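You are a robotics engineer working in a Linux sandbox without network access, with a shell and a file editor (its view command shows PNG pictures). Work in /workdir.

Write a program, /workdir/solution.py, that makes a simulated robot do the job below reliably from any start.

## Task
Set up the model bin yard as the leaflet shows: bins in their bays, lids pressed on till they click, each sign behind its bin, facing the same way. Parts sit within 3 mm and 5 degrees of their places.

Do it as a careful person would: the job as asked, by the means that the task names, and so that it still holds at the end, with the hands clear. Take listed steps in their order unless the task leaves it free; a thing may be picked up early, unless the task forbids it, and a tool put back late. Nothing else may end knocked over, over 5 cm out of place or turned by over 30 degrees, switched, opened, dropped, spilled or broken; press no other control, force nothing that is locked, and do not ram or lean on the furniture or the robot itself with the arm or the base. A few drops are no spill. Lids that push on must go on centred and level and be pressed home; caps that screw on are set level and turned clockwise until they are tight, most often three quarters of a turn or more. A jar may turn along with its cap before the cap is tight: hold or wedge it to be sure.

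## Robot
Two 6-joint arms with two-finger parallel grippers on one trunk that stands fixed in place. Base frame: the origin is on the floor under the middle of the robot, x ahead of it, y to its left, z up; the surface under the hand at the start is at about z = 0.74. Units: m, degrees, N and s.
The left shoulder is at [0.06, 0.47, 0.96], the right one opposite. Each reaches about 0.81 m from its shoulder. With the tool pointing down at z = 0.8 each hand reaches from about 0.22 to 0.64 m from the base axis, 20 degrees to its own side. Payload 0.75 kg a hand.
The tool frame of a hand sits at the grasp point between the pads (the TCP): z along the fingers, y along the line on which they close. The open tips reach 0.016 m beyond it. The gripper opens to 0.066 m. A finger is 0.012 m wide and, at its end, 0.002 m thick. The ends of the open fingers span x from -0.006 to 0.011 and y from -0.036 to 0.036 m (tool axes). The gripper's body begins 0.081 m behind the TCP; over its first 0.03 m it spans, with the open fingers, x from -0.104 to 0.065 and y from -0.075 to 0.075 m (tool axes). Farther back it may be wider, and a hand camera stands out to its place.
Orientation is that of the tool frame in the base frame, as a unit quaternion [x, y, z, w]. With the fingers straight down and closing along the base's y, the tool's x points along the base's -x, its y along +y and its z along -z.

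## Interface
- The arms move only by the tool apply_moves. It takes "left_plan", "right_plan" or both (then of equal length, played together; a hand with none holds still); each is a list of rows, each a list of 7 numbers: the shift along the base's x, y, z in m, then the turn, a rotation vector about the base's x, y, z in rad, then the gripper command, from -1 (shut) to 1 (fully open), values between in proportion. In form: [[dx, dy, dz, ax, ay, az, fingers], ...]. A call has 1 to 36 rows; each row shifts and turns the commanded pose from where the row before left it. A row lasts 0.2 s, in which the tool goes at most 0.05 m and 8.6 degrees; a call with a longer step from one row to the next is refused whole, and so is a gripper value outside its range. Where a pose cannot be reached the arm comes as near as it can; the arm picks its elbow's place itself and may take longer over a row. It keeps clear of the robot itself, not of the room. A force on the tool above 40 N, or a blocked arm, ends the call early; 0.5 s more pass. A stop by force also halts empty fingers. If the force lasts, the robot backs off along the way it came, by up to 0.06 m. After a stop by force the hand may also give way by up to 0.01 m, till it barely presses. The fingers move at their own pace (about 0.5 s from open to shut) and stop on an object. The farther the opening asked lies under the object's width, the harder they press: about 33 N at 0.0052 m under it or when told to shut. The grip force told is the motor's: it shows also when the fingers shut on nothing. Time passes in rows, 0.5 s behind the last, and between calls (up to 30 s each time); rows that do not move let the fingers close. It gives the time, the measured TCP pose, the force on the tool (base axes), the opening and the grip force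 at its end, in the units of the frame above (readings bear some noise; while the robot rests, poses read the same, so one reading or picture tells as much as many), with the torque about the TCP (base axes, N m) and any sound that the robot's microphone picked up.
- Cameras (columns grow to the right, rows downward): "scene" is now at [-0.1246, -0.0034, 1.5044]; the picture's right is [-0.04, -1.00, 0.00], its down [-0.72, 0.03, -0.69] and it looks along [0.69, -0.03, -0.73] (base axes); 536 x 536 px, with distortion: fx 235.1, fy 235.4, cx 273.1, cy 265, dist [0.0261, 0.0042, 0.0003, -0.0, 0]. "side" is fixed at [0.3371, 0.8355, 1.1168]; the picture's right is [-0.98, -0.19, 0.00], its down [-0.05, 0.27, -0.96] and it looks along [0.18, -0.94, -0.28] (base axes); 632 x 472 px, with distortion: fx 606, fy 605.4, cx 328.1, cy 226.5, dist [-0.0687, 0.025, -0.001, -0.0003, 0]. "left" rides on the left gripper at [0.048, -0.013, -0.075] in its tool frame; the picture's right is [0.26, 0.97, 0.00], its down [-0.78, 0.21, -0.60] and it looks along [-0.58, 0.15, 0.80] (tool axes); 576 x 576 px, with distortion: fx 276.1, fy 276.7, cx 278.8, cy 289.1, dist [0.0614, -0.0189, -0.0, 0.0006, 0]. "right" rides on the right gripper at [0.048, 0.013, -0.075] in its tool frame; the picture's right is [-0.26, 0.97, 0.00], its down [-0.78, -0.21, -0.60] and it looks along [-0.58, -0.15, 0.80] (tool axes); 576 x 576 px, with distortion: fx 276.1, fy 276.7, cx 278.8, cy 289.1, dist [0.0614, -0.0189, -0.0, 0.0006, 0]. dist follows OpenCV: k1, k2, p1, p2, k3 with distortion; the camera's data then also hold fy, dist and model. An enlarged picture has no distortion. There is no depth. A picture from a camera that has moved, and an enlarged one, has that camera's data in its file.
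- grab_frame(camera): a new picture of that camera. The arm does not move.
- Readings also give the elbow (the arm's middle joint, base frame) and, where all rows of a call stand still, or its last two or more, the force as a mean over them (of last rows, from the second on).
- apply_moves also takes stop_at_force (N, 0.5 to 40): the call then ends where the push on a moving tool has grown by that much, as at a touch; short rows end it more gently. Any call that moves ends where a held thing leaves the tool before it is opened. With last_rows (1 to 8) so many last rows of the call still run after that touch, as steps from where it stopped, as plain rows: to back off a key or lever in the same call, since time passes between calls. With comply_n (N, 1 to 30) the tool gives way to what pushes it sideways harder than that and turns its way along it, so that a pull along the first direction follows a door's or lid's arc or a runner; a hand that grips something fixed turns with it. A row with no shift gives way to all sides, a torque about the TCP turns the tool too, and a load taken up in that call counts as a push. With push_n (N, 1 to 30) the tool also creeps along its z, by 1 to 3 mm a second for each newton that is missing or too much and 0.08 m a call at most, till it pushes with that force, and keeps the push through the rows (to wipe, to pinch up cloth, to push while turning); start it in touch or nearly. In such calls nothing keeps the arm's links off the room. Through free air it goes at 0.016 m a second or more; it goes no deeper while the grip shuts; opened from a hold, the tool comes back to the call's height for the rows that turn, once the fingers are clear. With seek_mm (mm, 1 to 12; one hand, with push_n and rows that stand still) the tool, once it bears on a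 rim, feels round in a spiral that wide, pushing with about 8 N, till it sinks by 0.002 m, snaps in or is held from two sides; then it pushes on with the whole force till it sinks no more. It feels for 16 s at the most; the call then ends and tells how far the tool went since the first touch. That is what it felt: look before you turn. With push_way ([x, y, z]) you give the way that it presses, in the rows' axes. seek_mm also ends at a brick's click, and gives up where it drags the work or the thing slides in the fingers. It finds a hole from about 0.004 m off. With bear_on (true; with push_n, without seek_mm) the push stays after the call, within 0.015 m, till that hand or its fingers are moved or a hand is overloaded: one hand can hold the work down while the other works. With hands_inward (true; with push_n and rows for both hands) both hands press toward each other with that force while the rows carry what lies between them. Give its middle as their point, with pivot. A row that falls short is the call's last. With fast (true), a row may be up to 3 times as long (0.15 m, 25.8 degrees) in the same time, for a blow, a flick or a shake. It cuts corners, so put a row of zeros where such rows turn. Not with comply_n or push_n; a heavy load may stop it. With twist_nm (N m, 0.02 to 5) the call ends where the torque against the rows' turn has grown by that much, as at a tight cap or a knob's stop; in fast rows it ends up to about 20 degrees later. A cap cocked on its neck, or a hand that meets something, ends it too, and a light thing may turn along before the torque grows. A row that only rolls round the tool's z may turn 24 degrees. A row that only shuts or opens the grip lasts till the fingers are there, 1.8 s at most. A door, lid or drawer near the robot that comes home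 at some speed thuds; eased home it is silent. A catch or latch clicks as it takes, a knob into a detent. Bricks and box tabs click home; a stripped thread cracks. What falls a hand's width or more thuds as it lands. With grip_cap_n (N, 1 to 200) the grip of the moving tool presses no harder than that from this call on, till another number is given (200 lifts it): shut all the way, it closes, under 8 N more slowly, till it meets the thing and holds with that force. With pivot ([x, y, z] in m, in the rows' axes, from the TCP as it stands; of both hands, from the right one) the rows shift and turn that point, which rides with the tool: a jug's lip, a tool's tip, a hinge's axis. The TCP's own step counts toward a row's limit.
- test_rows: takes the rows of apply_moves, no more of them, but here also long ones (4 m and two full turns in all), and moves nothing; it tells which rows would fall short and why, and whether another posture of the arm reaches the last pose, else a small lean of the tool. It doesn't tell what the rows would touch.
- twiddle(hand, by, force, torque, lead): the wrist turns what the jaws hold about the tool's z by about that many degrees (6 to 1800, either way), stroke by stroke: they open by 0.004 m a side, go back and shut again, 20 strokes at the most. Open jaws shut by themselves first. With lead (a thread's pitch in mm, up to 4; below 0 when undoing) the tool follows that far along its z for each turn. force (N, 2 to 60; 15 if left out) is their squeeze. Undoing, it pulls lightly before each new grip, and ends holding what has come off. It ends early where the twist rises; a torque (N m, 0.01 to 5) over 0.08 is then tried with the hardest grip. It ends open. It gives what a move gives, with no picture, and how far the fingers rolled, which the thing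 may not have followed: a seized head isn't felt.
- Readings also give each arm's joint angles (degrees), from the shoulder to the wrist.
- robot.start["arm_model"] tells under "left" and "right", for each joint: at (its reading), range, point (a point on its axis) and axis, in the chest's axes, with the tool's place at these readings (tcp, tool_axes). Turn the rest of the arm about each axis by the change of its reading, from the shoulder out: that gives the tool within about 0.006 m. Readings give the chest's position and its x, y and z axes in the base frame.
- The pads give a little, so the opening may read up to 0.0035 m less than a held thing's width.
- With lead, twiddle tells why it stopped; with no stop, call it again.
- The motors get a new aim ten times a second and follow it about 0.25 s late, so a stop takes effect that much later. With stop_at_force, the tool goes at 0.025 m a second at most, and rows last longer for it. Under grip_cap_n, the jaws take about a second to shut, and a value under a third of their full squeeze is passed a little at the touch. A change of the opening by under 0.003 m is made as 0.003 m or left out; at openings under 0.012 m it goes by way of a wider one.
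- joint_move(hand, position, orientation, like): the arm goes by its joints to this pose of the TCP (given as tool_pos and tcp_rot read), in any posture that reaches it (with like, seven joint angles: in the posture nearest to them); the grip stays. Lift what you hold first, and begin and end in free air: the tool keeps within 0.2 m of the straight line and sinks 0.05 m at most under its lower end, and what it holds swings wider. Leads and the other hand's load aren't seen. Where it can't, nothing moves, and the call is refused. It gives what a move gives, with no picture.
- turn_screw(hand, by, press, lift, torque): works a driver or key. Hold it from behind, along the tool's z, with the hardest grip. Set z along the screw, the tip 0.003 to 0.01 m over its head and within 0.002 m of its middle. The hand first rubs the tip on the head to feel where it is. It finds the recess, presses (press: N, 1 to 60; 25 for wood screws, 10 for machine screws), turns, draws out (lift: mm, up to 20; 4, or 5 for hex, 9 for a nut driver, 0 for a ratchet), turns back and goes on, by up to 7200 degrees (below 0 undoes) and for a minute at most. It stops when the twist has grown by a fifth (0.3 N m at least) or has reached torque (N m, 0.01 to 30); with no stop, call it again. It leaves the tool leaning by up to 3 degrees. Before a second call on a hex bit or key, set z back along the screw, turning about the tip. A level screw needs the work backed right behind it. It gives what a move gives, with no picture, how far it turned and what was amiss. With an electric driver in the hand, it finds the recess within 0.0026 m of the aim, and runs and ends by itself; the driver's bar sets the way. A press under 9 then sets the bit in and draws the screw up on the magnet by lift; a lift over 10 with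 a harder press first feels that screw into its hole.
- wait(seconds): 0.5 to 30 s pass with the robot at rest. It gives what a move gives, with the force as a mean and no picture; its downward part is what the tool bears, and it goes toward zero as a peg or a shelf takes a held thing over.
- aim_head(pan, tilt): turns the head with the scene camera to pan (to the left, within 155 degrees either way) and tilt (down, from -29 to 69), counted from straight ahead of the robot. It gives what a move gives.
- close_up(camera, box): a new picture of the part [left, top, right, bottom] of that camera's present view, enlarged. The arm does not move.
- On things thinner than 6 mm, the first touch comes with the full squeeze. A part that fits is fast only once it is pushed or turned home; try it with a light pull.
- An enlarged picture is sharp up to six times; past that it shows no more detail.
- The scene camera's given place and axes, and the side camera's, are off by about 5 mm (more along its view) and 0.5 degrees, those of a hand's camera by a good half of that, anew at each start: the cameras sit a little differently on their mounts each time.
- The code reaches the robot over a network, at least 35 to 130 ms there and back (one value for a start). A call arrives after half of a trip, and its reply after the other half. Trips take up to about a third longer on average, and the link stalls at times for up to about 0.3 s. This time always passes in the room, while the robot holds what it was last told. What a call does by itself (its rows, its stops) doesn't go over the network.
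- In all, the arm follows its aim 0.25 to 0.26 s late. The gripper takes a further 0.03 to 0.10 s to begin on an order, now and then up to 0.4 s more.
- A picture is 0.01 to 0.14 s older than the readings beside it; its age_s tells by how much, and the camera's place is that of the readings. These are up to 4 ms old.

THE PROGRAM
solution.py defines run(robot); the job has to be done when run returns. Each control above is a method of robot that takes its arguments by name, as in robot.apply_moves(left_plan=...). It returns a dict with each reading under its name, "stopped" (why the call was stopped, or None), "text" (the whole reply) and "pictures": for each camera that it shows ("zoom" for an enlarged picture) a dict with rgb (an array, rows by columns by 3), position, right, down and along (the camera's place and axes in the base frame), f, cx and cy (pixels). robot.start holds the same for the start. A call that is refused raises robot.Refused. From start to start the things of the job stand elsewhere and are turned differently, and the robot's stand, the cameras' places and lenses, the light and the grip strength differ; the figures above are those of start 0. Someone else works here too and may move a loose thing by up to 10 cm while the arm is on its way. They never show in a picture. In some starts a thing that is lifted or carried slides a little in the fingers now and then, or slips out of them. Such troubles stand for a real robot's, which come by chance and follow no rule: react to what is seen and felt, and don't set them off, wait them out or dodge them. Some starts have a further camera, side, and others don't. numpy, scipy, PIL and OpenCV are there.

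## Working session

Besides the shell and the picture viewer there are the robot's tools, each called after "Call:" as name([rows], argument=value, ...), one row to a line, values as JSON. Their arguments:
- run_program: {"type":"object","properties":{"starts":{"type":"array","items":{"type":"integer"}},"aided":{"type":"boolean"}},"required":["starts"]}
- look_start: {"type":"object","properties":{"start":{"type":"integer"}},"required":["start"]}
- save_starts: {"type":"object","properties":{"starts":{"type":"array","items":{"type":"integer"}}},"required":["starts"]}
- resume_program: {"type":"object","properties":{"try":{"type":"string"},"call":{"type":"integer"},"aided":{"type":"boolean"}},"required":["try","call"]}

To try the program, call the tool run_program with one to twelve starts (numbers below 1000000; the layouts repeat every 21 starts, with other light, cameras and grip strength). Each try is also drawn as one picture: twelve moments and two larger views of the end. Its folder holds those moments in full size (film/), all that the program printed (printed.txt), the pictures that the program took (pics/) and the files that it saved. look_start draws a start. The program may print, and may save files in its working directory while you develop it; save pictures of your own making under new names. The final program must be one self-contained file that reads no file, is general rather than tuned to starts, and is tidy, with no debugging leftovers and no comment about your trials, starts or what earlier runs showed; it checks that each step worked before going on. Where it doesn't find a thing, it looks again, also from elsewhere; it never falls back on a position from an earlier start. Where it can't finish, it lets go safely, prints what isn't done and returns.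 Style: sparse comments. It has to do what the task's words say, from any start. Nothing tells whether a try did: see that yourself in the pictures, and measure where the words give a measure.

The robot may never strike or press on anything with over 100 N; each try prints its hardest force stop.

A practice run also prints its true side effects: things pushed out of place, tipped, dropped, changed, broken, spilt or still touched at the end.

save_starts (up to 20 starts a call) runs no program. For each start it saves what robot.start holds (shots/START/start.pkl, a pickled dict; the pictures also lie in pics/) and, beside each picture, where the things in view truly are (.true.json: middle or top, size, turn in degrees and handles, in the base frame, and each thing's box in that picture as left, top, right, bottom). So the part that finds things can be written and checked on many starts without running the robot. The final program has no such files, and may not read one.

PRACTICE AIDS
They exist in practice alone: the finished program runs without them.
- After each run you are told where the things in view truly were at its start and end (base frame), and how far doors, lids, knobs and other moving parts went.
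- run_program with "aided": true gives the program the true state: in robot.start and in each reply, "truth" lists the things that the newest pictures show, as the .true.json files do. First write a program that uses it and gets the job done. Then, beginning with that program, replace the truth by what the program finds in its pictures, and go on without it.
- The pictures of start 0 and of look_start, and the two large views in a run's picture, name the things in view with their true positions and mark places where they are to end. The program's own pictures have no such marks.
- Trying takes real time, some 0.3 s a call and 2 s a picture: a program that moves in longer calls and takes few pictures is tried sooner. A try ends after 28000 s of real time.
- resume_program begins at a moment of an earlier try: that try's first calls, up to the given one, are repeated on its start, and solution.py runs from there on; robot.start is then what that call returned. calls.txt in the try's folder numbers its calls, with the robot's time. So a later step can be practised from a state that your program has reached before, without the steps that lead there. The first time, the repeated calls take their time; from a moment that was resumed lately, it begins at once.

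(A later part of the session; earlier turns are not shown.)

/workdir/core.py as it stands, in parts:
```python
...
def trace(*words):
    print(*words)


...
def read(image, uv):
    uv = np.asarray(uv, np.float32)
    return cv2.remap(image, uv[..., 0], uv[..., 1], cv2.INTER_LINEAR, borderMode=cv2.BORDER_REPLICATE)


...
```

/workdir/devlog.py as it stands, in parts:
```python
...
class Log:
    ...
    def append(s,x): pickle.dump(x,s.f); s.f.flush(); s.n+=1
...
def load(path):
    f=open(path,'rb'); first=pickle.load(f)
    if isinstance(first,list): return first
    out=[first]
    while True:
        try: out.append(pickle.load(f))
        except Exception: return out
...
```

```bash
cd /workdir && grep -E "^(100 blu|114 red|134|155 blu|176 blu|218 blu|113 blu|123 blu|107 gre|148 blu|121 red|117 blu|115 blu|112 gre)" /tmp/hC.txt | cut -c1-260
```

```text
100 blu |90>87 0.2,0.2,0.3;0,-0 |88>89 0.4,0.3,0.5;1,-0 |89>88 0.4,0.3,0.6;0,-0 |85>87 0.4,0.3,0.6;1,-0 |87>88 0.4,0.3,0.6;1,-0 |86>84 0.4,0.3,0.6;0,-1 |86>86 1.4,1.3,2.6;3,-1 |82>79 0.7,0.5,1.1;2,-1
107 gre |92>90 0.1,0.1,0.2;-0,-1 |89>89 0.1,0.1,0.3;-0,-1 |73>82 0.4,-0.5,1.4;-1,-1 |70>88 0.1,-0.1,0.5;-1,-0 |29>87 -2.0,-0.4,-1.1;-1,5 |84>98 -2.1,-0.1,-1.9;-1,6 |98>98 -2.2,-0.1,-1.8;-1,6
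112 gre |17>78 -0.5,-0.0,-5.8;0,1 |79>90 -0.8,0.2,-6.4;0,1 |49>90 -1.1,-0.5,-6.1;-0,2 |82>83 -0.9,-0.7,-5.6;-1,1 |86>89 -1.0,-0.5,-5.8;-1,1 |88>90 -1.0,-0.4,-5.8;-1,2 |90>86 -0.8,-0.4,-5.8;-1,1
113 blu |66>69 0.0,-0.1,-0.0;0,-0 |63>85 0.0,-0.6,0.5;0,-0 |78>77 0.1,-0.8,0.7;1,-0
114 red |95>93 0.1,-0.0,0.3;-0,0 |90>82 1.0,0.6,1.5;2,-0 |71>82 1.5,1.1,2.5;3,0 |79>66 2.3,2.6,4.4;4,-0 |53>79 1.8,1.5,3.1;4,-0 |71>64 2.4,2.5,4.4;5,-0 |56>69 2.7,4.2,5.6;5,-0 |56>76 1.8,2.8,3.8;4,-0
115 blu |64>85 0.3,0.6,0.7;-2,-0 |88>82 0.6,1.3,1.5;-2,-0 |82>80 0.6,1.3,1.6;-3,-1 |82>82 0.6,1.4,1.6;-3,-1 |84>84 0.6,1.3,1.6;-3,-1 |81>80 0.7,1.2,1.6;-3,-1
117 blu |72>88 0.2,0.2,0.7;-3,-0 |92>83 0.4,1.3,1.2;-2,-0 |75>86 0.2,0.8,1.4;-4,0 |84>91 -0.0,0.2,0.9;-3,1 |87>87 0.1,0.1,0.8;-3,0
121 red |69>91 0.4,-0.2,0.5;-0,1 |93>91 0.6,-0.2,0.7;-0,1 |61>90 -0.7,-0.2,0.7;-0,5 |90>91 -0.9,-0.2,0.5;-0,5 |89>88 -0.8,-0.2,0.5;-0,5 |89>88 -0.8,-0.2,0.6;-0,5
123 blu |91>94 0.2,0.0,0.4;1,-0 |92>90 0.3,0.1,0.7;1,-0 |81>80 0.7,0.8,2.3;4,-0 |69>85 -0.0,0.2,1.0;2,0 |84>86 -0.0,0.2,1.0;1,1 |89>90 -0.0,0.3,0.9;0,1
134 red |83>90 0.1,0.0,0.2;0,-0 |83>81 0.7,0.6,1.5;2,-0 |74>78 0.4,0.4,0.9;1,-0 |78>79 0.2,0.5,0.8;2,0 |78>82 0.1,0.4,0.7;2,0 |75>70 0.3,1.2,1.0;3,0 |68>81 0.2,1.1,0.9;3,0 |45>82 0.1,-1.0,0.7;-9,0
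148 blu |30>80 0.3,1.7,-3.7;-1,-0 |79>81 0.6,1.9,-3.6;-1,-0 |77>79 0.4,1.9,-3.6;-1,-0 |77>78 0.4,1.9,-3.6;-1,-0 |82>81 0.4,1.8,-3.6;-1,-0 |79>77 0.5,1.9,-3.5;-1,-0 |66>81 0.4,1.2,-3.5;-3,0
155 blu |67>71 -0.0,-0.2,0.1;0,-0 |68>80 0.1,-0.6,0.5;0,-0 |74>65 0.6,-2.3,2.7;0,-1 |59>80 0.2,-0.6,0.5;1,-0 |89>89 0.2,-0.5,0.4;1,-1 |70>70 0.5,-1.7,2.3;-1,-1
176 blu |69>70 0.1,-0.1,0.1;0,-0 |66>89 0.1,-0.5,0.4;1,-0 |81>71 0.6,-2.2,2.7;-0,-1
218 blu |70>78 0.1,-0.5,0.5;0,-0 |78>83 0.1,-0.4,0.3;0,-1 |63>70 0.4,-1.4,1.9;-1,-1 |58>88 0.0,-0.5,0.4;1,-1 |82>79 0.0,-0.4,0.3;0,-1 |71>74 0.5,-1.6,2.1;-1,-1
```

```bash
cd /workdir && cat > t/forces.py <<'EOF'
import sys,glob,re,numpy as np,devlog,pickle
def vecs(l): return [np.array(x.split(),float) for x in re.findall(r'\[([^\[\]]*)\]',l.split('] ',1)[1])]
hov=[];first={k:[] for k in('bin','lid','sign')}
for d in sorted(glob.glob('/workdir/runs/02[2348]*/trace.txt')):
    L=open(d).read().split('\n'); calls=None
    try: calls=devlog.load(d.replace('trace.txt','calls.pkl'))
    except Exception: continue
    kind=None
    for n,l in enumerate(L):
        w=l.split()
        if len(w)<3: continue
        if w[2]=='TAKE': kind=w[4]
        i=int(w[0][1:]) if w[0][0]=='[' and w[0][1:].isdigit() else None
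        if w[2]=='hover':
            side=list(calls[i][1])[0].split('_')[0]
            hov.append((calls[i][2][side+'_ft_force'][2],d[-22:-10],i,kind))
        if w[2]=='enter' and ' enter ' in L[n+1] :
            a,b=vecs(l),vecs(L[n+1]); ok=' down ' in L[n+2] or ' seen ' in ''.join(L[n+2:n+8])
            first[kind].append((round(a[1][2]),round(b[1][2]),round(a[0][2],1),round(b[0][2],1),'ok' if ok else '--'))
f=np.array([h[0] for h in hov]); print(len(f),np.percentile(f,[0,1,10,50,90,99,99.5]))
print(sorted(hov)[-25:])
for k in first: print(k,sorted(first[k]))
EOF
./py t/forces.py
```

```text
1665 [-7.    -5.7   -3.8    0.1    2.6   18.876 26.912]
[(11.3, '028_start134', 339, 'lid'), (14.8, '028_start134', 363, 'lid'), (14.9, '028_start134', 438, 'lid'), (15.3, '028_start134', 358, 'lid'), (16.2, '028_start134', 423, 'lid'), (17.9, '028_start134', 405, 'lid'), (18.1, '028_start134', 439, 'lid'), (18.3, '028_start134', 378, 'lid'), (19.9, '028_start134', 440, 'lid'), (20.4, '028_start134', 424, 'lid'), (20.7, '028_start134', 441, 'lid'), (20.9, '028_start134', 426, 'lid'), (22.6, '028_start134', 425, 'lid'), (24.1, '028_start134', 359, 'lid'), (24.3, '028_start134', 379, 'lid'), (26.3, '028_start134', 400, 'lid'), (27.2, '028_start134', 380, 'lid'), (28.5, '028_start134', 360, 'lid'), (29.0, '028_start134', 427, 'lid'), (29.2, '028_start134', 382, 'lid'), (29.5, '028_start134', 401, 'lid'), (31.2, '028_start134', 381, 'lid'), (32.0, '028_start134', 383, 'lid'), (35.7, '028_start134', 402, 'lid'), (36.9, '028_start134', 361, 'lid')]
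bin [(2, 2, np.float64(7.6), np.float64(3.8), 'ok'), (2, 3, np.float64(6.8), np.float64(5.4), 'ok'), (2, 6, np.float64(9.3), np.float64(5.0), 'ok'), (3, 3, np.float64(6.9), np.float64(2.6), 'ok'), (3, 3, np.float64(7.2), np.float64(3.3), 'ok'), (4, 3, np.float64(7.2), np.float64(4.8), 'ok'), (4, 7, np.float64(8.4), np.float64(8.4), '--'), (5, 8, np.float64(7.9), np.float64(7.9), '--'), (5, 8, np.float64(8.0), np.float64(8.0), '--'), (6, 10, np.float64(8.7), np.float64(8.4), '--'), (6, 11, np.float64(8.6), np.float64(7.6), '--'), (6, 15, np.float64(8.9), np.float64(8.2), '--'), (7, 10, np.float64(8.3), np.float64(8.1), '--'), (7, 11, np.float64(8.1), np.float64(8.0), '--'), (8, 2, np.float64(7.3), np.float64(2.6), 'ok'), (8, 10, np.float64(7.9), np.float64(7.2), '--'), (8, 12, np.float64(8.2), np.float64(7.4), '--'), (8, 14, np.float64(7.8), np.float64(6.2), 'ok'), (8, 14, np.float64(7.8), np.float64(7.6), '--'), (8, 14, np.float64(8.9), np.float64(8.1), '--'), (8, 14, np.float64(9.6), np.float64(8.9), '--'), (9, 10, np.float64(8.7), np.float64(8.5), '--'), (10, 11, np.float64(6.8), np.float64(6.5), 'ok'), (10, 14, np.float64(7.9), np.float64(7.8), '--'), (10, 16, np.float64(7.8), np.float64(7.7), '--'), (10, 16, np.float64(8.6), np.float64(8.4), '--'), (10, 17, np.float64(8.4), np.float64(8.2), '--'), (10, 17, np.float64(9.1), np.float64(8.1), '--'), (11, 11, np.float64(7.2), np.float64(5.5), 'ok'), (11, 15, np.float64(8.7), np.float64(7.9), '--'), (11, 17, np.float64(8.1), np.float64(8.1), '--'), (11, 18, np.float64(8.4), np.float64(8.0), '--'), (12, 3, np.float64(8.3), np.float64(2.0), 'ok'), (13, 10, np.float64(9.3), np.float64(3.2), 'ok'), (14, 18, np.float64(7.7), np.float64(7.6), '--'), (16, 8, np.float64(9.6), np.float64(0.7), 'ok'), (20, 3, np.float64(7.7), np.float64(0.7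), 'ok')]
lid [(3, 11, np.float64(4.0), np.float64(2.0), 'ok'), (3, 23, np.float64(12.5), np.float64(11.6), '--'), (4, 28, np.float64(11.2), np.float64(11.4), '--'), (7, 9, np.float64(5.1), np.float64(5.1), '--'), (7, 10, np.float64(5.2), np.float64(4.4), '--'), (7, 12, np.float64(4.9), np.float64(4.5), '--'), (8, 12, np.float64(4.7), np.float64(4.2), '--'), (9, 11, np.float64(4.5), np.float64(4.0), '--'), (9, 14, np.float64(4.4), np.float64(4.1), '--'), (10, 18, np.float64(6.3), np.float64(5.5), '--'), (11, 15, np.float64(3.9), np.float64(3.4), 'ok'), (11, 15, np.float64(4.0), np.float64(3.8), '--'), (11, 18, np.float64(4.5), np.float64(4.2), '--'), (12, 16, np.float64(3.9), np.float64(3.7), 'ok'), (12, 16, np.float64(4.3), np.float64(3.9), '--'), (13, 20, np.float64(4.4), np.float64(3.8), '--'), (14, 15, np.float64(4.7), np.float64(4.6), '--'), (14, 19, np.float64(4.2), np.float64(3.6), 'ok'), (15, 23, np.float64(4.7), np.float64(4.5), '--'), (15, 23, np.float64(4.9), np.float64(4.7), '--'), (18, 25, np.float64(4.5), np.float64(4.4), '--'), (20, 25, np.float64(3.8), np.float64(3.7), 'ok'), (21, 31, np.float64(7.4), np.float64(7.4), '--'), (23, 28, np.float64(9.0), np.float64(7.3), '--')]
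sign [(2, 3, np.float64(17.4), np.float64(14.3), 'ok'), (2, 3, np.float64(17.7), np.float64(15.9), 'ok'), (3, 3, np.float64(17.4), np.float64(13.7), 'ok'), (3, 3, np.float64(19.3), np.float64(14.9), 'ok'), (3, 7, np.float64(21.8), np.float64(20.2), '--'), (3, 8, np.float64(20.5), np.float64(20.3), '--'), (4, 3, np.float64(17.8), np.float64(15.2), 'ok'), (4, 3, np.float64(17.9), np.float64(15.0), 'ok'), (4, 3, np.float64(18.9), np.float64(14.5), 'ok'), (4, 3, np.float64(19.1), np.float64(14.8), 'ok'), (4, 6, np.float64(19.7), np.float64(19.2), '--'), (4, 7, np.float64(20.8), np.float64(20.7), '--'), (4, 7, np.float64(21.3), np.float64(21.3), '--'), (4, 8, np.float64(18.8), np.float64(18.6), '--'), (4, 9, np.float64(20.4), np.float64(20.3), '--'), (5, 2, np.float64(19.0), np.float64(12.6), 'ok'), (5, 4, np.float64(19.6), np.float64(13.0), 'ok'), (5, 8, np.float64(21.0), np.float64(20.7), '--'), (5, 12, np.float64(20.3), np.float64(20.2), '--'), (6, 6, np.float64(18.9), np.float64(18.8), '--'), (6, 7, np.float64(21.0), np.float64(21.2), '--'), (6, 9, np.float64(20.7), np.float64(20.4), '--'), (6, 12, np.float64(20.4), np.float64(20.2), '--'), (7, 12, np.float64(20.2), np.float64(20.0), '--'), (8, 2, np.float64(20.4), np.float64(14.5), 'ok'), (8, 8, np.float64(20.2), np.float64(20.3), '--'), (8, 11, np.float64(20.4), np.float64(20.4), '--'), (8, 11, np.float64(21.0), np.float64(20.6), '--'), (8, 12, np.float64(20.5), np.float64(20.0), '--'), (8, 13, np.float64(20.3), np.float64(20.3), '--'), (8, 14, np.float64(20.1), np.float64(19.9), '--'), (8, 14, np.float64(20.5), np.float64(20.3), '--'), (9, 3, np.float64(18.8), np.float64(11.8), 'ok'), (9, 11, np.float64(19.9), np.float64(20.0), '--'), (9, 12, np.float64(20.3), np.float64(20.3), '--'), (9, 12, np.float64(20.6), np.float64(20.4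), '--'), (9, 13, np.float64(20.3), np.float64(20.0), '--'), (9, 14, np.float64(20.1), np.float64(20.1), '--'), (9, 14, np.float64(20.7), np.float64(20.1), '--'), (9, 15, np.float64(20.5), np.float64(20.4), '--'), (9, 15, np.float64(20.6), np.float64(20.3), '--'), (10, 12, np.float64(19.7), np.float64(19.7), '--'), (10, 12, np.float64(20.3), np.float64(20.4), '--'), (10, 13, np.float64(20.3), np.float64(20.2), '--'), (10, 14, np.float64(20.4), np.float64(20.1), '--'), (10, 14, np.float64(21.1), np.float64(20.9), '--'), (10, 15, np.float64(19.9), np.float64(19.7), '--'), (10, 15, np.float64(20.9), np.float64(20.7), '--'), (11, 11, np.float64(19.3), np.float64(19.2), '--'), (11, 12, np.float64(20.6), np.float64(20.8), '--'), (11, 13, np.float64(20.2), np.float64(20.0), '--'), (11, 13, np.float64(20.9), np.float64(20.7), '--'), (11, 14, np.float64(20.0), np.float64(19.8), '--'), (11, 16, np.float64(20.2), np.float64(20.1), '--'), (12, 12, np.float64(20.3), np.float64(20.4), '--'), (12, 13, np.float64(20.0), np.float64(19.4), '--'), (12, 13, np.float64(20.7), np.float64(20.7), '--'), (12, 15, np.float64(20.5), np.float64(20.3), '--'), (12, 15, np.float64(20.5), np.float64(20.4), '--'), (12, 16, np.float64(19.8), np.float64(19.6), '--'), (12, 16, np.float64(19.9), np.float64(19.7), '--'), (12, 16, np.float64(20.5), np.float64(20.4), '--'), (13, 5, np.float64(20.0), np.float64(13.1), 'ok'), (13, 14, np.float64(20.0), np.float64(20.2), '--'), (13, 14, np.float64(20.2), np.float64(20.2), '--'), (14, 15, np.float64(20.8), np.float64(20.9), '--'), (14, 17, np.float64(20.6), np.float64(20.3), '--'), (14, 18, np.float64(20.6), np.float64(20.4), '--'), (14, 18, np.float64(22.8), np.float64(22.0), '--'), (14, 19, np.float64(20.6), np.float64(20.2), '--'), (14, 19, np.float64(20.8), np.float64(20.3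), '--')]
```

```bash
cd /workdir && grep -n "TAKE\|TROUBLE\|survey\|check" runs/028_start134/trace.txt | sed -n 60,125p | cut -c1-170; grep -n "TAKE green bin" runs/028_start134/trace.txt | wc -l; awk '/TAKE green bin/{n++} n==12{print} n==13{exit}' runs/028_start134/trace.txt | cut -c1-170; grep -n "failed_holds" src/*.py
```

```text
723:[483 767s] check yellow bin 0.89
724:[483 767s] check green bin 0.8
725:[483 767s] check blue lid 0.92
726:[483 767s] check yellow lid 0.9
727:[483 767s] check red lid 0.48
729:[483 767s] check green lid 0.78
730:[483 767s] check blue sign 0.81
731:[483 767s] check yellow sign 0.68
733:[483 767s] check red sign 0.8
734:[483 767s] check green sign 0.77
735:[483 767s] survey red bin 0.43 
736:[483 767s] survey red lid 0.45 
737:[483 767s] survey red bin 0.72 
738:[483 767s] survey red lid 0.73 
739:[483 767s] TAKE green bin True 18.22648818016094 [ 0.     0.643 -0.766] 0.047
749:[485 784s] TAKE red bin True 9.222469310555688 [-0.     0.574 -0.819] 0.047
769:[489 798s] TROUBLE the red bin is not where it was 
774:[498 810s] check blue bin 0.92
775:[498 810s] check yellow bin 0.89
776:[498 810s] check green bin 0.83
777:[498 810s] check blue lid 0.92
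778:[498 810s] check yellow lid 0.9
779:[498 810s] check red lid 0.27
781:[498 810s] check green lid 0.79
782:[498 810s] check blue sign 0.82
783:[498 810s] check yellow sign 0.69
785:[498 810s] check red sign 0.81
786:[498 810s] check green sign 0.77
787:[498 810s] survey red bin 0.41 
788:[498 810s] survey red lid 0.45 
789:[498 810s] survey red bin 0.73 
790:[498 810s] survey red lid 0.72 
791:[498 810s] TAKE red bin True 7.971312198235752 [ 0.     0.788 -0.616] 0.047
801:[500 826s] TAKE green bin True -23.224449582876517 [ 0.788  0.    -0.616] 0.048
813:[508 840s] TROUBLE the fingers missed the green bin 
818:[517 850s] check blue bin 0.93
819:[517 850s] check yellow bin 0.89
820:[517 850s] check red bin 0.86
821:[517 850s] check green bin 0.79
822:[517 850s] check blue lid 0.92
823:[517 850s] check yellow lid 0.9
824:[517 850s] check red lid 0.72
825:[517 850s] check green lid 0.88
826:[517 850s] check blue sign 0.81
827:[517 850s] check yellow sign 0.69
829:[517 850s] check red sign 0.79
830:[517 850s] check green sign 0.76
831:[517 850s] TAKE green bin False -inf [ 0.866  0.    -0.5  ] 0.048
846:[528 891s] TROUBLE the green bin slipped out 
851:[537 901s] check blue bin 0.92
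852:[537 901s] check yellow bin 0.88
853:[537 901s] check red bin 0.86
854:[537 901s] check green bin 0.0
856:[537 901s] check blue lid 0.91
857:[537 901s] check yellow lid 0.91
858:[537 901s] check red lid 0.72
859:[537 901s] check green lid 0.89
860:[537 901s] check blue sign 0.82
861:[537 901s] check yellow sign 0.7
862:[537 901s] check red sign 0.81
863:[537 901s] check green sign 0.77
864:[537 901s] survey green bin 0.44 
865:[537 901s] survey green bin 0.61 
866:[537 901s] TAKE green bin True 4.175862298299454 [ 0.147 -0.707 -0.692] 0.049
872:[540 912s] TAKE green bin True 7.082303052956718 [-0.156  0.624 -0.766] 0.04933333333333334
878:[542 915s] TAKE green bin True 5.580114191222912 [ 0.156 -0.624 -0.766] 0.04933333333333334
324
[617 967s] TAKE green bin True 5.9967328181605515 [ 0.156 -0.624 -0.766] 0.04933333333333334
[619 968s]    green bin 0.93 93 0.88 [ 0.  0. -0.  0. -0.  0.]
[619 968s]     -> 
[621 970s]    green bin 0.92 92 0.88 [-0.  0.  0.  0. -0. -0.]
[621 970s]    green bin 0.56 68 0.73 [-0.1 -0.8  0.5  0.5  0.4  0.3]
[621 970s]    green bin 0.88 88 0.89 [ 0.2 -0.1 -0.9  0.3  0.1 -0.3]
[621 970s]    green bin 0.61 69 0.83 [-0.2  1.3  1.3  0.2  0.6 -0.1]
[621 970s]     -> 
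[624 972s]    green bin 0.92 94 0.88 [-0. -0. -0. -0.  0.  0.]
[624 972s]     -> 
[627 974s]    green bin 0.92 92 0.88 [-0.  0.  0.  0.  0. -0.]
[627 974s]    green bin 0.56 68 0.74 [ 0.  -0.8  0.3  0.4  0.4  0.3]
[627 974s]    green bin 0.88 88 0.89 [ 0.2 -0.  -0.9  0.3  0.1 -0.2]
[627 974s]    green bin 0.61 69 0.83 [-0.2  1.3  1.3  0.1  0.6 -0.2]
[627 974s]     -> 
[630 976s]    green bin 0.93 93 0.87 [-0.  0.  0.  0.  0. -0.]
[630 976s]     -> 
src/d_parts.py:106:        self.failed_holds, self.not_at = [], []
src/h_plan.py:178:            cost = grasp.cost + sum(8 * np.exp(-norm(gap(T, grasp.T)[3:]) / (20 * DEG)) for T in part.failed_holds)
src/i_job.py:313:            part = min(todo, key=lambda each: len(each.failed_holds))
src/i_job.py:329:            part.failed_holds.append(grasp.T)
```

```bash
cd /workdir && cat src/h_plan.py
```

```text
# ---------------------------------------------------------------- planning

def clearance(tool, width, points, load=None, floor=TABLE):
    """Least distance of the hand, and of a load given as shape and pose in the hand, from the points and the floor."""
    bodies = [(HAND_BODY, tool), *fingers_at(tool, width)] + ([(load[0], tool @ load[1])] if load else [])
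    return min(min(shape.distance(at(inv(T), points)), at(T, shape.V)[:, 2].min() - floor) for shape, T in bodies)


def backed(tool, distance):
    return tool @ pose((0, 0, -distance))


def hold_at(point, heading, tilt, lean, depth=0.0):
    """The tool's pose with the pads on the point and the fingertips so far past it."""
    R = tool_turn(heading * DEG, tilt * DEG, lean * DEG)
    return pose(np.array(point) * MM - R @ (FINGERTIP - UP * depth * MM), R)


class Grasp:
    """A way to hold a thing, in the thing's own frame; closing, the fingers square it to themselves."""

    def __init__(self, point, heading, tilt, lean, depth, width, opening, cost, lift=0.0, twist=0):
        self.T = hold_at(point, heading + twist, tilt, lean, depth)
        self.in_hand = inv(hold_at(point, heading, tilt, 0, depth))
        self.width, self.opening, self.cost, self.lift = width * MM, opening * MM, cost, lift


def grasps(kind):
    tilts = range(-40, 41, 5)
    if kind == 'base':
        wall = [Grasp((x, WALL_Y, 23 + abs(tilt) / 15 + abs(lean) / 3), heading, tilt, lean, 0, 28, 46,
                      abs(x) / 30 + abs(tilt) / 15 + abs(lean) / 2 + 2 * (x * np.cos(heading * DEG) > 60), 0.045)
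                for x in (-160, -140, -100, -60, -20, 20, 60, 100, 140, 160) for heading in (0, 180)
                for tilt in (-35, -20, 0, 15, 30, 40) for lean in (0, -8, 8, -16, 16)]
        ribs = [Grasp((x, -25 + tilt * heading / 450, 11 + abs(tilt) / 15), heading, tilt, 0, 0, 39, 58,
                      3 + abs(x) / 30 + abs(tilt) / 15, 0.02)
                for x in (-82, 0, 82) for heading in (90, -90) for tilt in (-30, -15, 0, 15, 30, 40)]
        return wall + ribs
    # the steep tilts serve to right what has fallen over
    steep = [-135, -120, -90, -60, -52, -45, 45, 52, 60, 90, 120, 135]
    if kind == 'bin':
        # a hand set askew reaches farther
        askew = [(tilt, lean, 0) for tilt in [*tilts, *steep] for lean in range(-16, 17, 4)]
        askew += [(tilt, lean, twist) for tilt in (25, 30, 35, 40) for lean in range(-8, 9, 4) for twist in (-14, -8, 8, 14)]
        across = [Grasp((0, 0, 57 - max(0, abs(tilt) - 35) / 8), heading, tilt, lean, 6, 47 + np.hypot(lean, twist) / 6, 66,
                        abs(tilt - 10) / 8 + abs(lean) / 1.5 + abs(twist) / 2.5, twist=twist)
                  for heading in (90, -90) for tilt, lean, twist in askew]
        return across + [Grasp((0, 0, 42), heading, tilt, 0, 6, 48, 66, 12 + abs(tilt) / 8)
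                         for heading in (0, 180) for tilt in steep if abs(tilt) > 50]
    if kind == 'lid':
        bar = [Grasp((0, 0, 17.5 + abs(tilt) / 20), heading, tilt, lean, 4, *((29, 44) if heading % 180 else (11, 28)),
                     abs(tilt) / 6 + abs(lean))
               for heading in (0, 90, 180, 270) for tilt in tilts for lean in (0, -6, 6)]
        return bar + [Grasp((0, 0, 9), heading, tilt, 0, 3, 53, 66, 20)
                      for heading in (0, 90, 180, 270) for tilt in [*steep, 180]]
    # the more the hand tilts, the lower it has to hold a sign to keep the foot in view
    return [Grasp((0, 0, np.interp(tilt, (15, 32), (107, 94))), heading, tilt, lean, 6 if abs(tilt) < 45 else 1, 45, 62,
                  abs(tilt - 15) / 6 + np.clip(1.5 * (abs(tilt) - 32), 0, 18) + 1.5 * abs(lean) + 6 * (heading < 0))
            for heading in (90, -90) for tilt in [*tilts, 32, 37, *steep] for lean in (0, -5, 5)]


GRASPS = {kind: grasps(kind) for kind in ('base', 'bin', 'lid', 'sign')}


def floor_space(plan, bodies):
    """For each pixel of the plan view, the distance to what stands on the table besides these bodies."""
    _, s, v = cv2.split(plan.hsv)
    taken = ((s > 0.25) | (v < 0.4 * plan.white)).astype(np.uint8)
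    own = np.zeros_like(taken)
    for shape, T in bodies:
        cv2.fillConvexPoly(own, cv2.convexHull(plan.project(at(T, shape.V))[0].astype(np.int32)), 1)
    taken[cv2.dilate(own, np.ones((15, 15))) > 0] = 0
    taken = cv2.morphologyEx(taken, cv2.MORPH_OPEN, np.ones((7, 7)))
    return cv2.distanceTransform(1 - taken, cv2.DIST_L2, 5) * MM


def space_at(space, xy):
    cells = np.clip(np.round((FIELD[1] - xy) / MM).astype(int), 0, np.array(space.shape) - 1)
    return space[cells[..., 0], cells[..., 1]]


def slide_route(space, start, goal, farthest):
    """Poses on which the base slides from start to goal, well clear of other things."""
    axes = [goal[0, 3] + np.arange(-6, 40) * 0.01, goal[1, 3] + np.arange(-45, 46) * 0.01, yaw_of(goal) + np.arange(72) * 5 * DEG]
    axes[1] = axes[1][np.abs(axes[1]) < 0.3]
    places = np.stack(np.meshgrid(axes[0], axes[1], indexing='ij'), -1)
    corners = ring(336, 144, 0) * MM
    rim = np.vstack([np.linspace(a, b, int(norm(b - a) / 0.012)) for a, b in zip(corners, np.roll(corners, 1, 0))])
    room = []
    for yaw in axes[2]:
        xy = places[:, :, None] + (rim @ rz(yaw).T)[:, :2]
        room.append(np.minimum(space_at(space, xy), farthest - xy[..., 0]).min(-1))
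    toll = 1 + 60 * np.exp(-np.maximum(np.stack(room, -1), -0.02) / 0.008)
    toll[[0, -1]] = toll[:, [0, -1]] = 1e6
    ids = np.arange(toll.size, dtype=np.int32).reshape(toll.shape)
    steps = np.array(list(itertools.product((-1, 0, 1), repeat=3))[:13])
    ends = np.stack([np.roll(ids, step, (0, 1, 2)).ravel() for step in steps], 1)
    cost = toll.ravel()[ends]
    cost += toll.reshape(-1, 1)
    cost *= np.linalg.norm(steps * [1, 1, 1.3], axis=1)
    links = csr_matrix((cost.ravel(), ends.ravel(), len(steps) * np.arange(ids.size + 1, dtype=np.int32)))

    def cell(T):
        offs = axes[0] - T[0, 3], axes[1] - T[1, 3], wrap(axes[2] - yaw_of(T))
        return ids[tuple(np.abs(off).argmin() for off in offs)]

    onward = dijkstra(links, False, cell(goal), True)[1]
    chain = [cell(start)]
    while onward[chain[-1]] >= 0:
        chain.append(onward[chain[-1]])
    route = np.array([axis[k] for axis, k in zip(axes, np.unravel_index(chain, ids.shape))]).T
    route = np.vstack([[*start[:2, 3], yaw_of(start)], route[1:-1], [*goal[:2, 3], yaw_of(goal)]])
    route[:, 2] = np.unwrap(route[:, 2])
    for _ in range(3):
        route[1:-1] = (route[:-2] + route[1:-1] + route[2:]) / 3
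    return [flat(x, y, TABLE, yaw) for x, y, yaw in route]


def skids(grasp, route):
    """How far the far side of the base may stray by each pose of the route, as it turns between the fingers."""
    lever = -at(grasp.T, FINGERTIP) * [1, 1, 0]
    way = lever / norm(lever)
    far = way / np.abs(way[:2] / [0.168, 0.072]).max()
    total = [0.0]
    for A, B in zip(route, route[1:]):
        step = at(inv(A) @ B, far) - far
        aside = abs(np.cross(way, step)[2]) + 0.5 * max(0, way @ step)
        twist = abs(gap(A, B)[5]) * max(0, 0.045 - grasp.lift) * 1.5
        total.append(total[-1] + twist + max(0, aside - norm(step) * 0.062 / norm(lever)))
    return np.array(total)


def pick_slide(arms, route, riders, points):
    """The arm and grasp that take the base farthest along the route, and how many poses far."""
    options = []
    for arm, grasp in itertools.product(arms, GRASPS['base']):
        if arm.margin(backed(route[0] @ grasp.T, 0.04)) < 2 * DEG:
            continue
        count, roll = 0, arm.joints(route[0] @ grasp.T)[5]
        for T, skid in zip(route, skids(grasp, route)):
            q = arm.joints(T @ grasp.T)
            if arm.leeway(q) < 2.5 * DEG or abs(q[5] - roll) > 1 or skid > 0.02:
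                break
            count, roll = count + 1, q[5]
        options.append((count + 8 * (count == len(route)) - grasp.cost, count, arm, grasp))
    best = None
    for merit, count, arm, grasp in sorted(options, key=lambda option: -option[0]):
        if best and merit < best[0]:
            break
        start = route[0] @ grasp.T
        if count < 2 or min(clearance(backed(start, d), grasp.opening, np.vstack([points, at(route[0], riders)]))
                            for d in (0, 0.03)) < 5 * MM:
            continue
        clear = next((k for k in range(1, count) if clearance(route[k] @ grasp.T, grasp.opening, points) < 0.009), count)
        merit = clear + 8 * (clear == len(route)) - grasp.cost
        if clear > 1 and (not best or merit > best[0]):
            best = merit, clear, arm, grasp
    if not best:
        raise Trouble('no hand can get at the base')
    return best[2], best[3], best[1]


def reach_for(arm, tool, rise):
    """The joints' leeway in degrees around a pose in which the hand takes or leaves a part."""
    if tool[2, 2] > -np.cos(62 * DEG):
        return -1
    return min(arm.margin(T) for T in (tool, backed(tool, 0.05), shifted(tool, UP * rise))) / DEG


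def pick_grasp(arm, part, start, goals, points):
    """Merit, grasp and goal of the best way for the arm to take the part from the start to one of the goals."""
    options = []
    for grasp in GRASPS[part.kind]:
        here = reach_for(arm, start @ grasp.T, 0.03)
        if here > 1.5:
            cost = grasp.cost + sum(8 * np.exp(-norm(gap(T, grasp.T)[3:]) / (20 * DEG)) for T in part.failed_holds)
            for goal in goals:
                there = reach_for(arm, goal @ inv(grasp.in_hand), 0.045)
                if there > 3:
                    options.append((min(here, 6) + min(there, 12) / 2 - cost - norm(gap(start, goal)[3:]), grasp, goal))
    best, rooms = (-np.inf, None, None), {}
    for merit, grasp, goal in sorted(options, key=lambda option: -option[0]):
        if merit + 12 < best[0]:
            break
        if grasp not in rooms:
            tool, floor = start @ grasp.T, min(part.foot(start), BOARD)
            rooms[grasp] = min(clearance(T, grasp.opening, points, floor=floor)
                               for T in (tool, backed(tool, 0.025), backed(tool, 0.05), shifted(tool, UP * 0.03)))
        if rooms[grasp] > 0.5 * MM:
            room = min(rooms[grasp], clearance(goal @ inv(grasp.in_hand), grasp.width + 0.01, points)) / MM
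            merit += min(room, 12) - 4 * max(0, 4 - room)
            if room > 0.5 and merit > best[0]:
                best = merit, grasp, goal
    return best


def free_spots(arm, space, points):
    """Up to three places on the bare table, well apart and within the arm's reach."""
    grid = np.array(list(itertools.product(np.arange(0.28, 0.62, 0.02), np.arange(-0.5, 0.51, 0.02))))
    room = np.minimum(space_at(space, grid), [np.linalg.norm(points[:, :2] - xy, axis=1).min() for xy in grid])
    merit = np.minimum(room, 0.1) - 0.15 * np.abs(np.linalg.norm(grid - arm.shoulder[:2], axis=1) - 0.43)
    spots = []
    for k in np.argsort(-merit):
        if len(spots) < 3 and room[k] > 0.06 and all(norm(grid[k] - xy) > 0.12 for xy in spots):
            spots.append(grid[k])
    return spots


def pick_stopover(arm, helpers, part, places, spots, points):
    """Arm, grasp and a pose on the table from which the part is better taken to its place."""
    rests = part.rests[1:] if part.kind == 'sign' else part.rests
    poses = [flat(*xy, TABLE, yaw * DEG) @ rest for xy in spots for rest in rests for yaw in range(0, 360, 45)]
    onward = [(pick_grasp(arm, part, T, places, points)[0], T) for T in poses]
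    choices = [[T for merit, T in onward if merit > least] for least in (10, 0, -np.inf)]
    choices += [[T for T in poses if lean_of(T) < lean_of(part.T) - 30 * DEG], poses]
    for goals, helper in itertools.product(choices, helpers):
        _, grasp, goal = pick_grasp(helper, part, part.T, goals, points)
        if grasp:
            return helper, grasp, goal
    raise Trouble(f'the {part.name} cannot be taken')


def pick_flight(arm, goal, points):
    """Postures that bring the hand to the goal, as low as is safe."""
    load = (arm.held.shape, arm.in_hand) if arm.held else None

    def room(T):
        return clearance(T, arm.width, points, load, TABLE + 0.02)

    ends = [(T[:3, 3], room(T)) for T in (arm.tool, goal)]
    best = (-np.inf, None)
    for height in (0, 0.87, 0.91, 0.95, 0.99, 1.03, 1.07):
        if height and height < min(arm.tool[2, 3], goal[2, 3]):
            continue
        via = [arm.raised(T, height) for T in (arm.tool, goal) if T[2, 3] < height]
        postures = arm.swing(via + [goal])
        spare = min(room(T) - min(0.028, *(near - 2 * MM + 0.3 * norm(T[:3, 3] - p) for p, near in ends))
                    for T in map(arm.true, postures))
        best = top([best, (spare, postures)])
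        if spare > 0:
            break
    return best[1]


def viewpoints(arm, target, height):
    """Reachable poses at that height in which the hand's camera faces the target, the most natural first."""
    toward = np.arctan2(*(target - arm.shoulder)[1::-1])
    found = []
    for swing, tilt in ((0, 0), (-55, 15), (55, 10), (0, -20), (0, 20), (-25, 20), (25, 20), (0, 35)):
        heading = toward + swing * DEG
        away = (height + 0.075 - target[2]) * np.tan((tilt + 28) * DEG) - 0.05
        T = pose((*(target - rz(heading)[:, 0] * away)[:2], height), tool_turn(heading, tilt * DEG))
        if arm.margin(T) > 4 * DEG:
            found.append(T)
    return found
```

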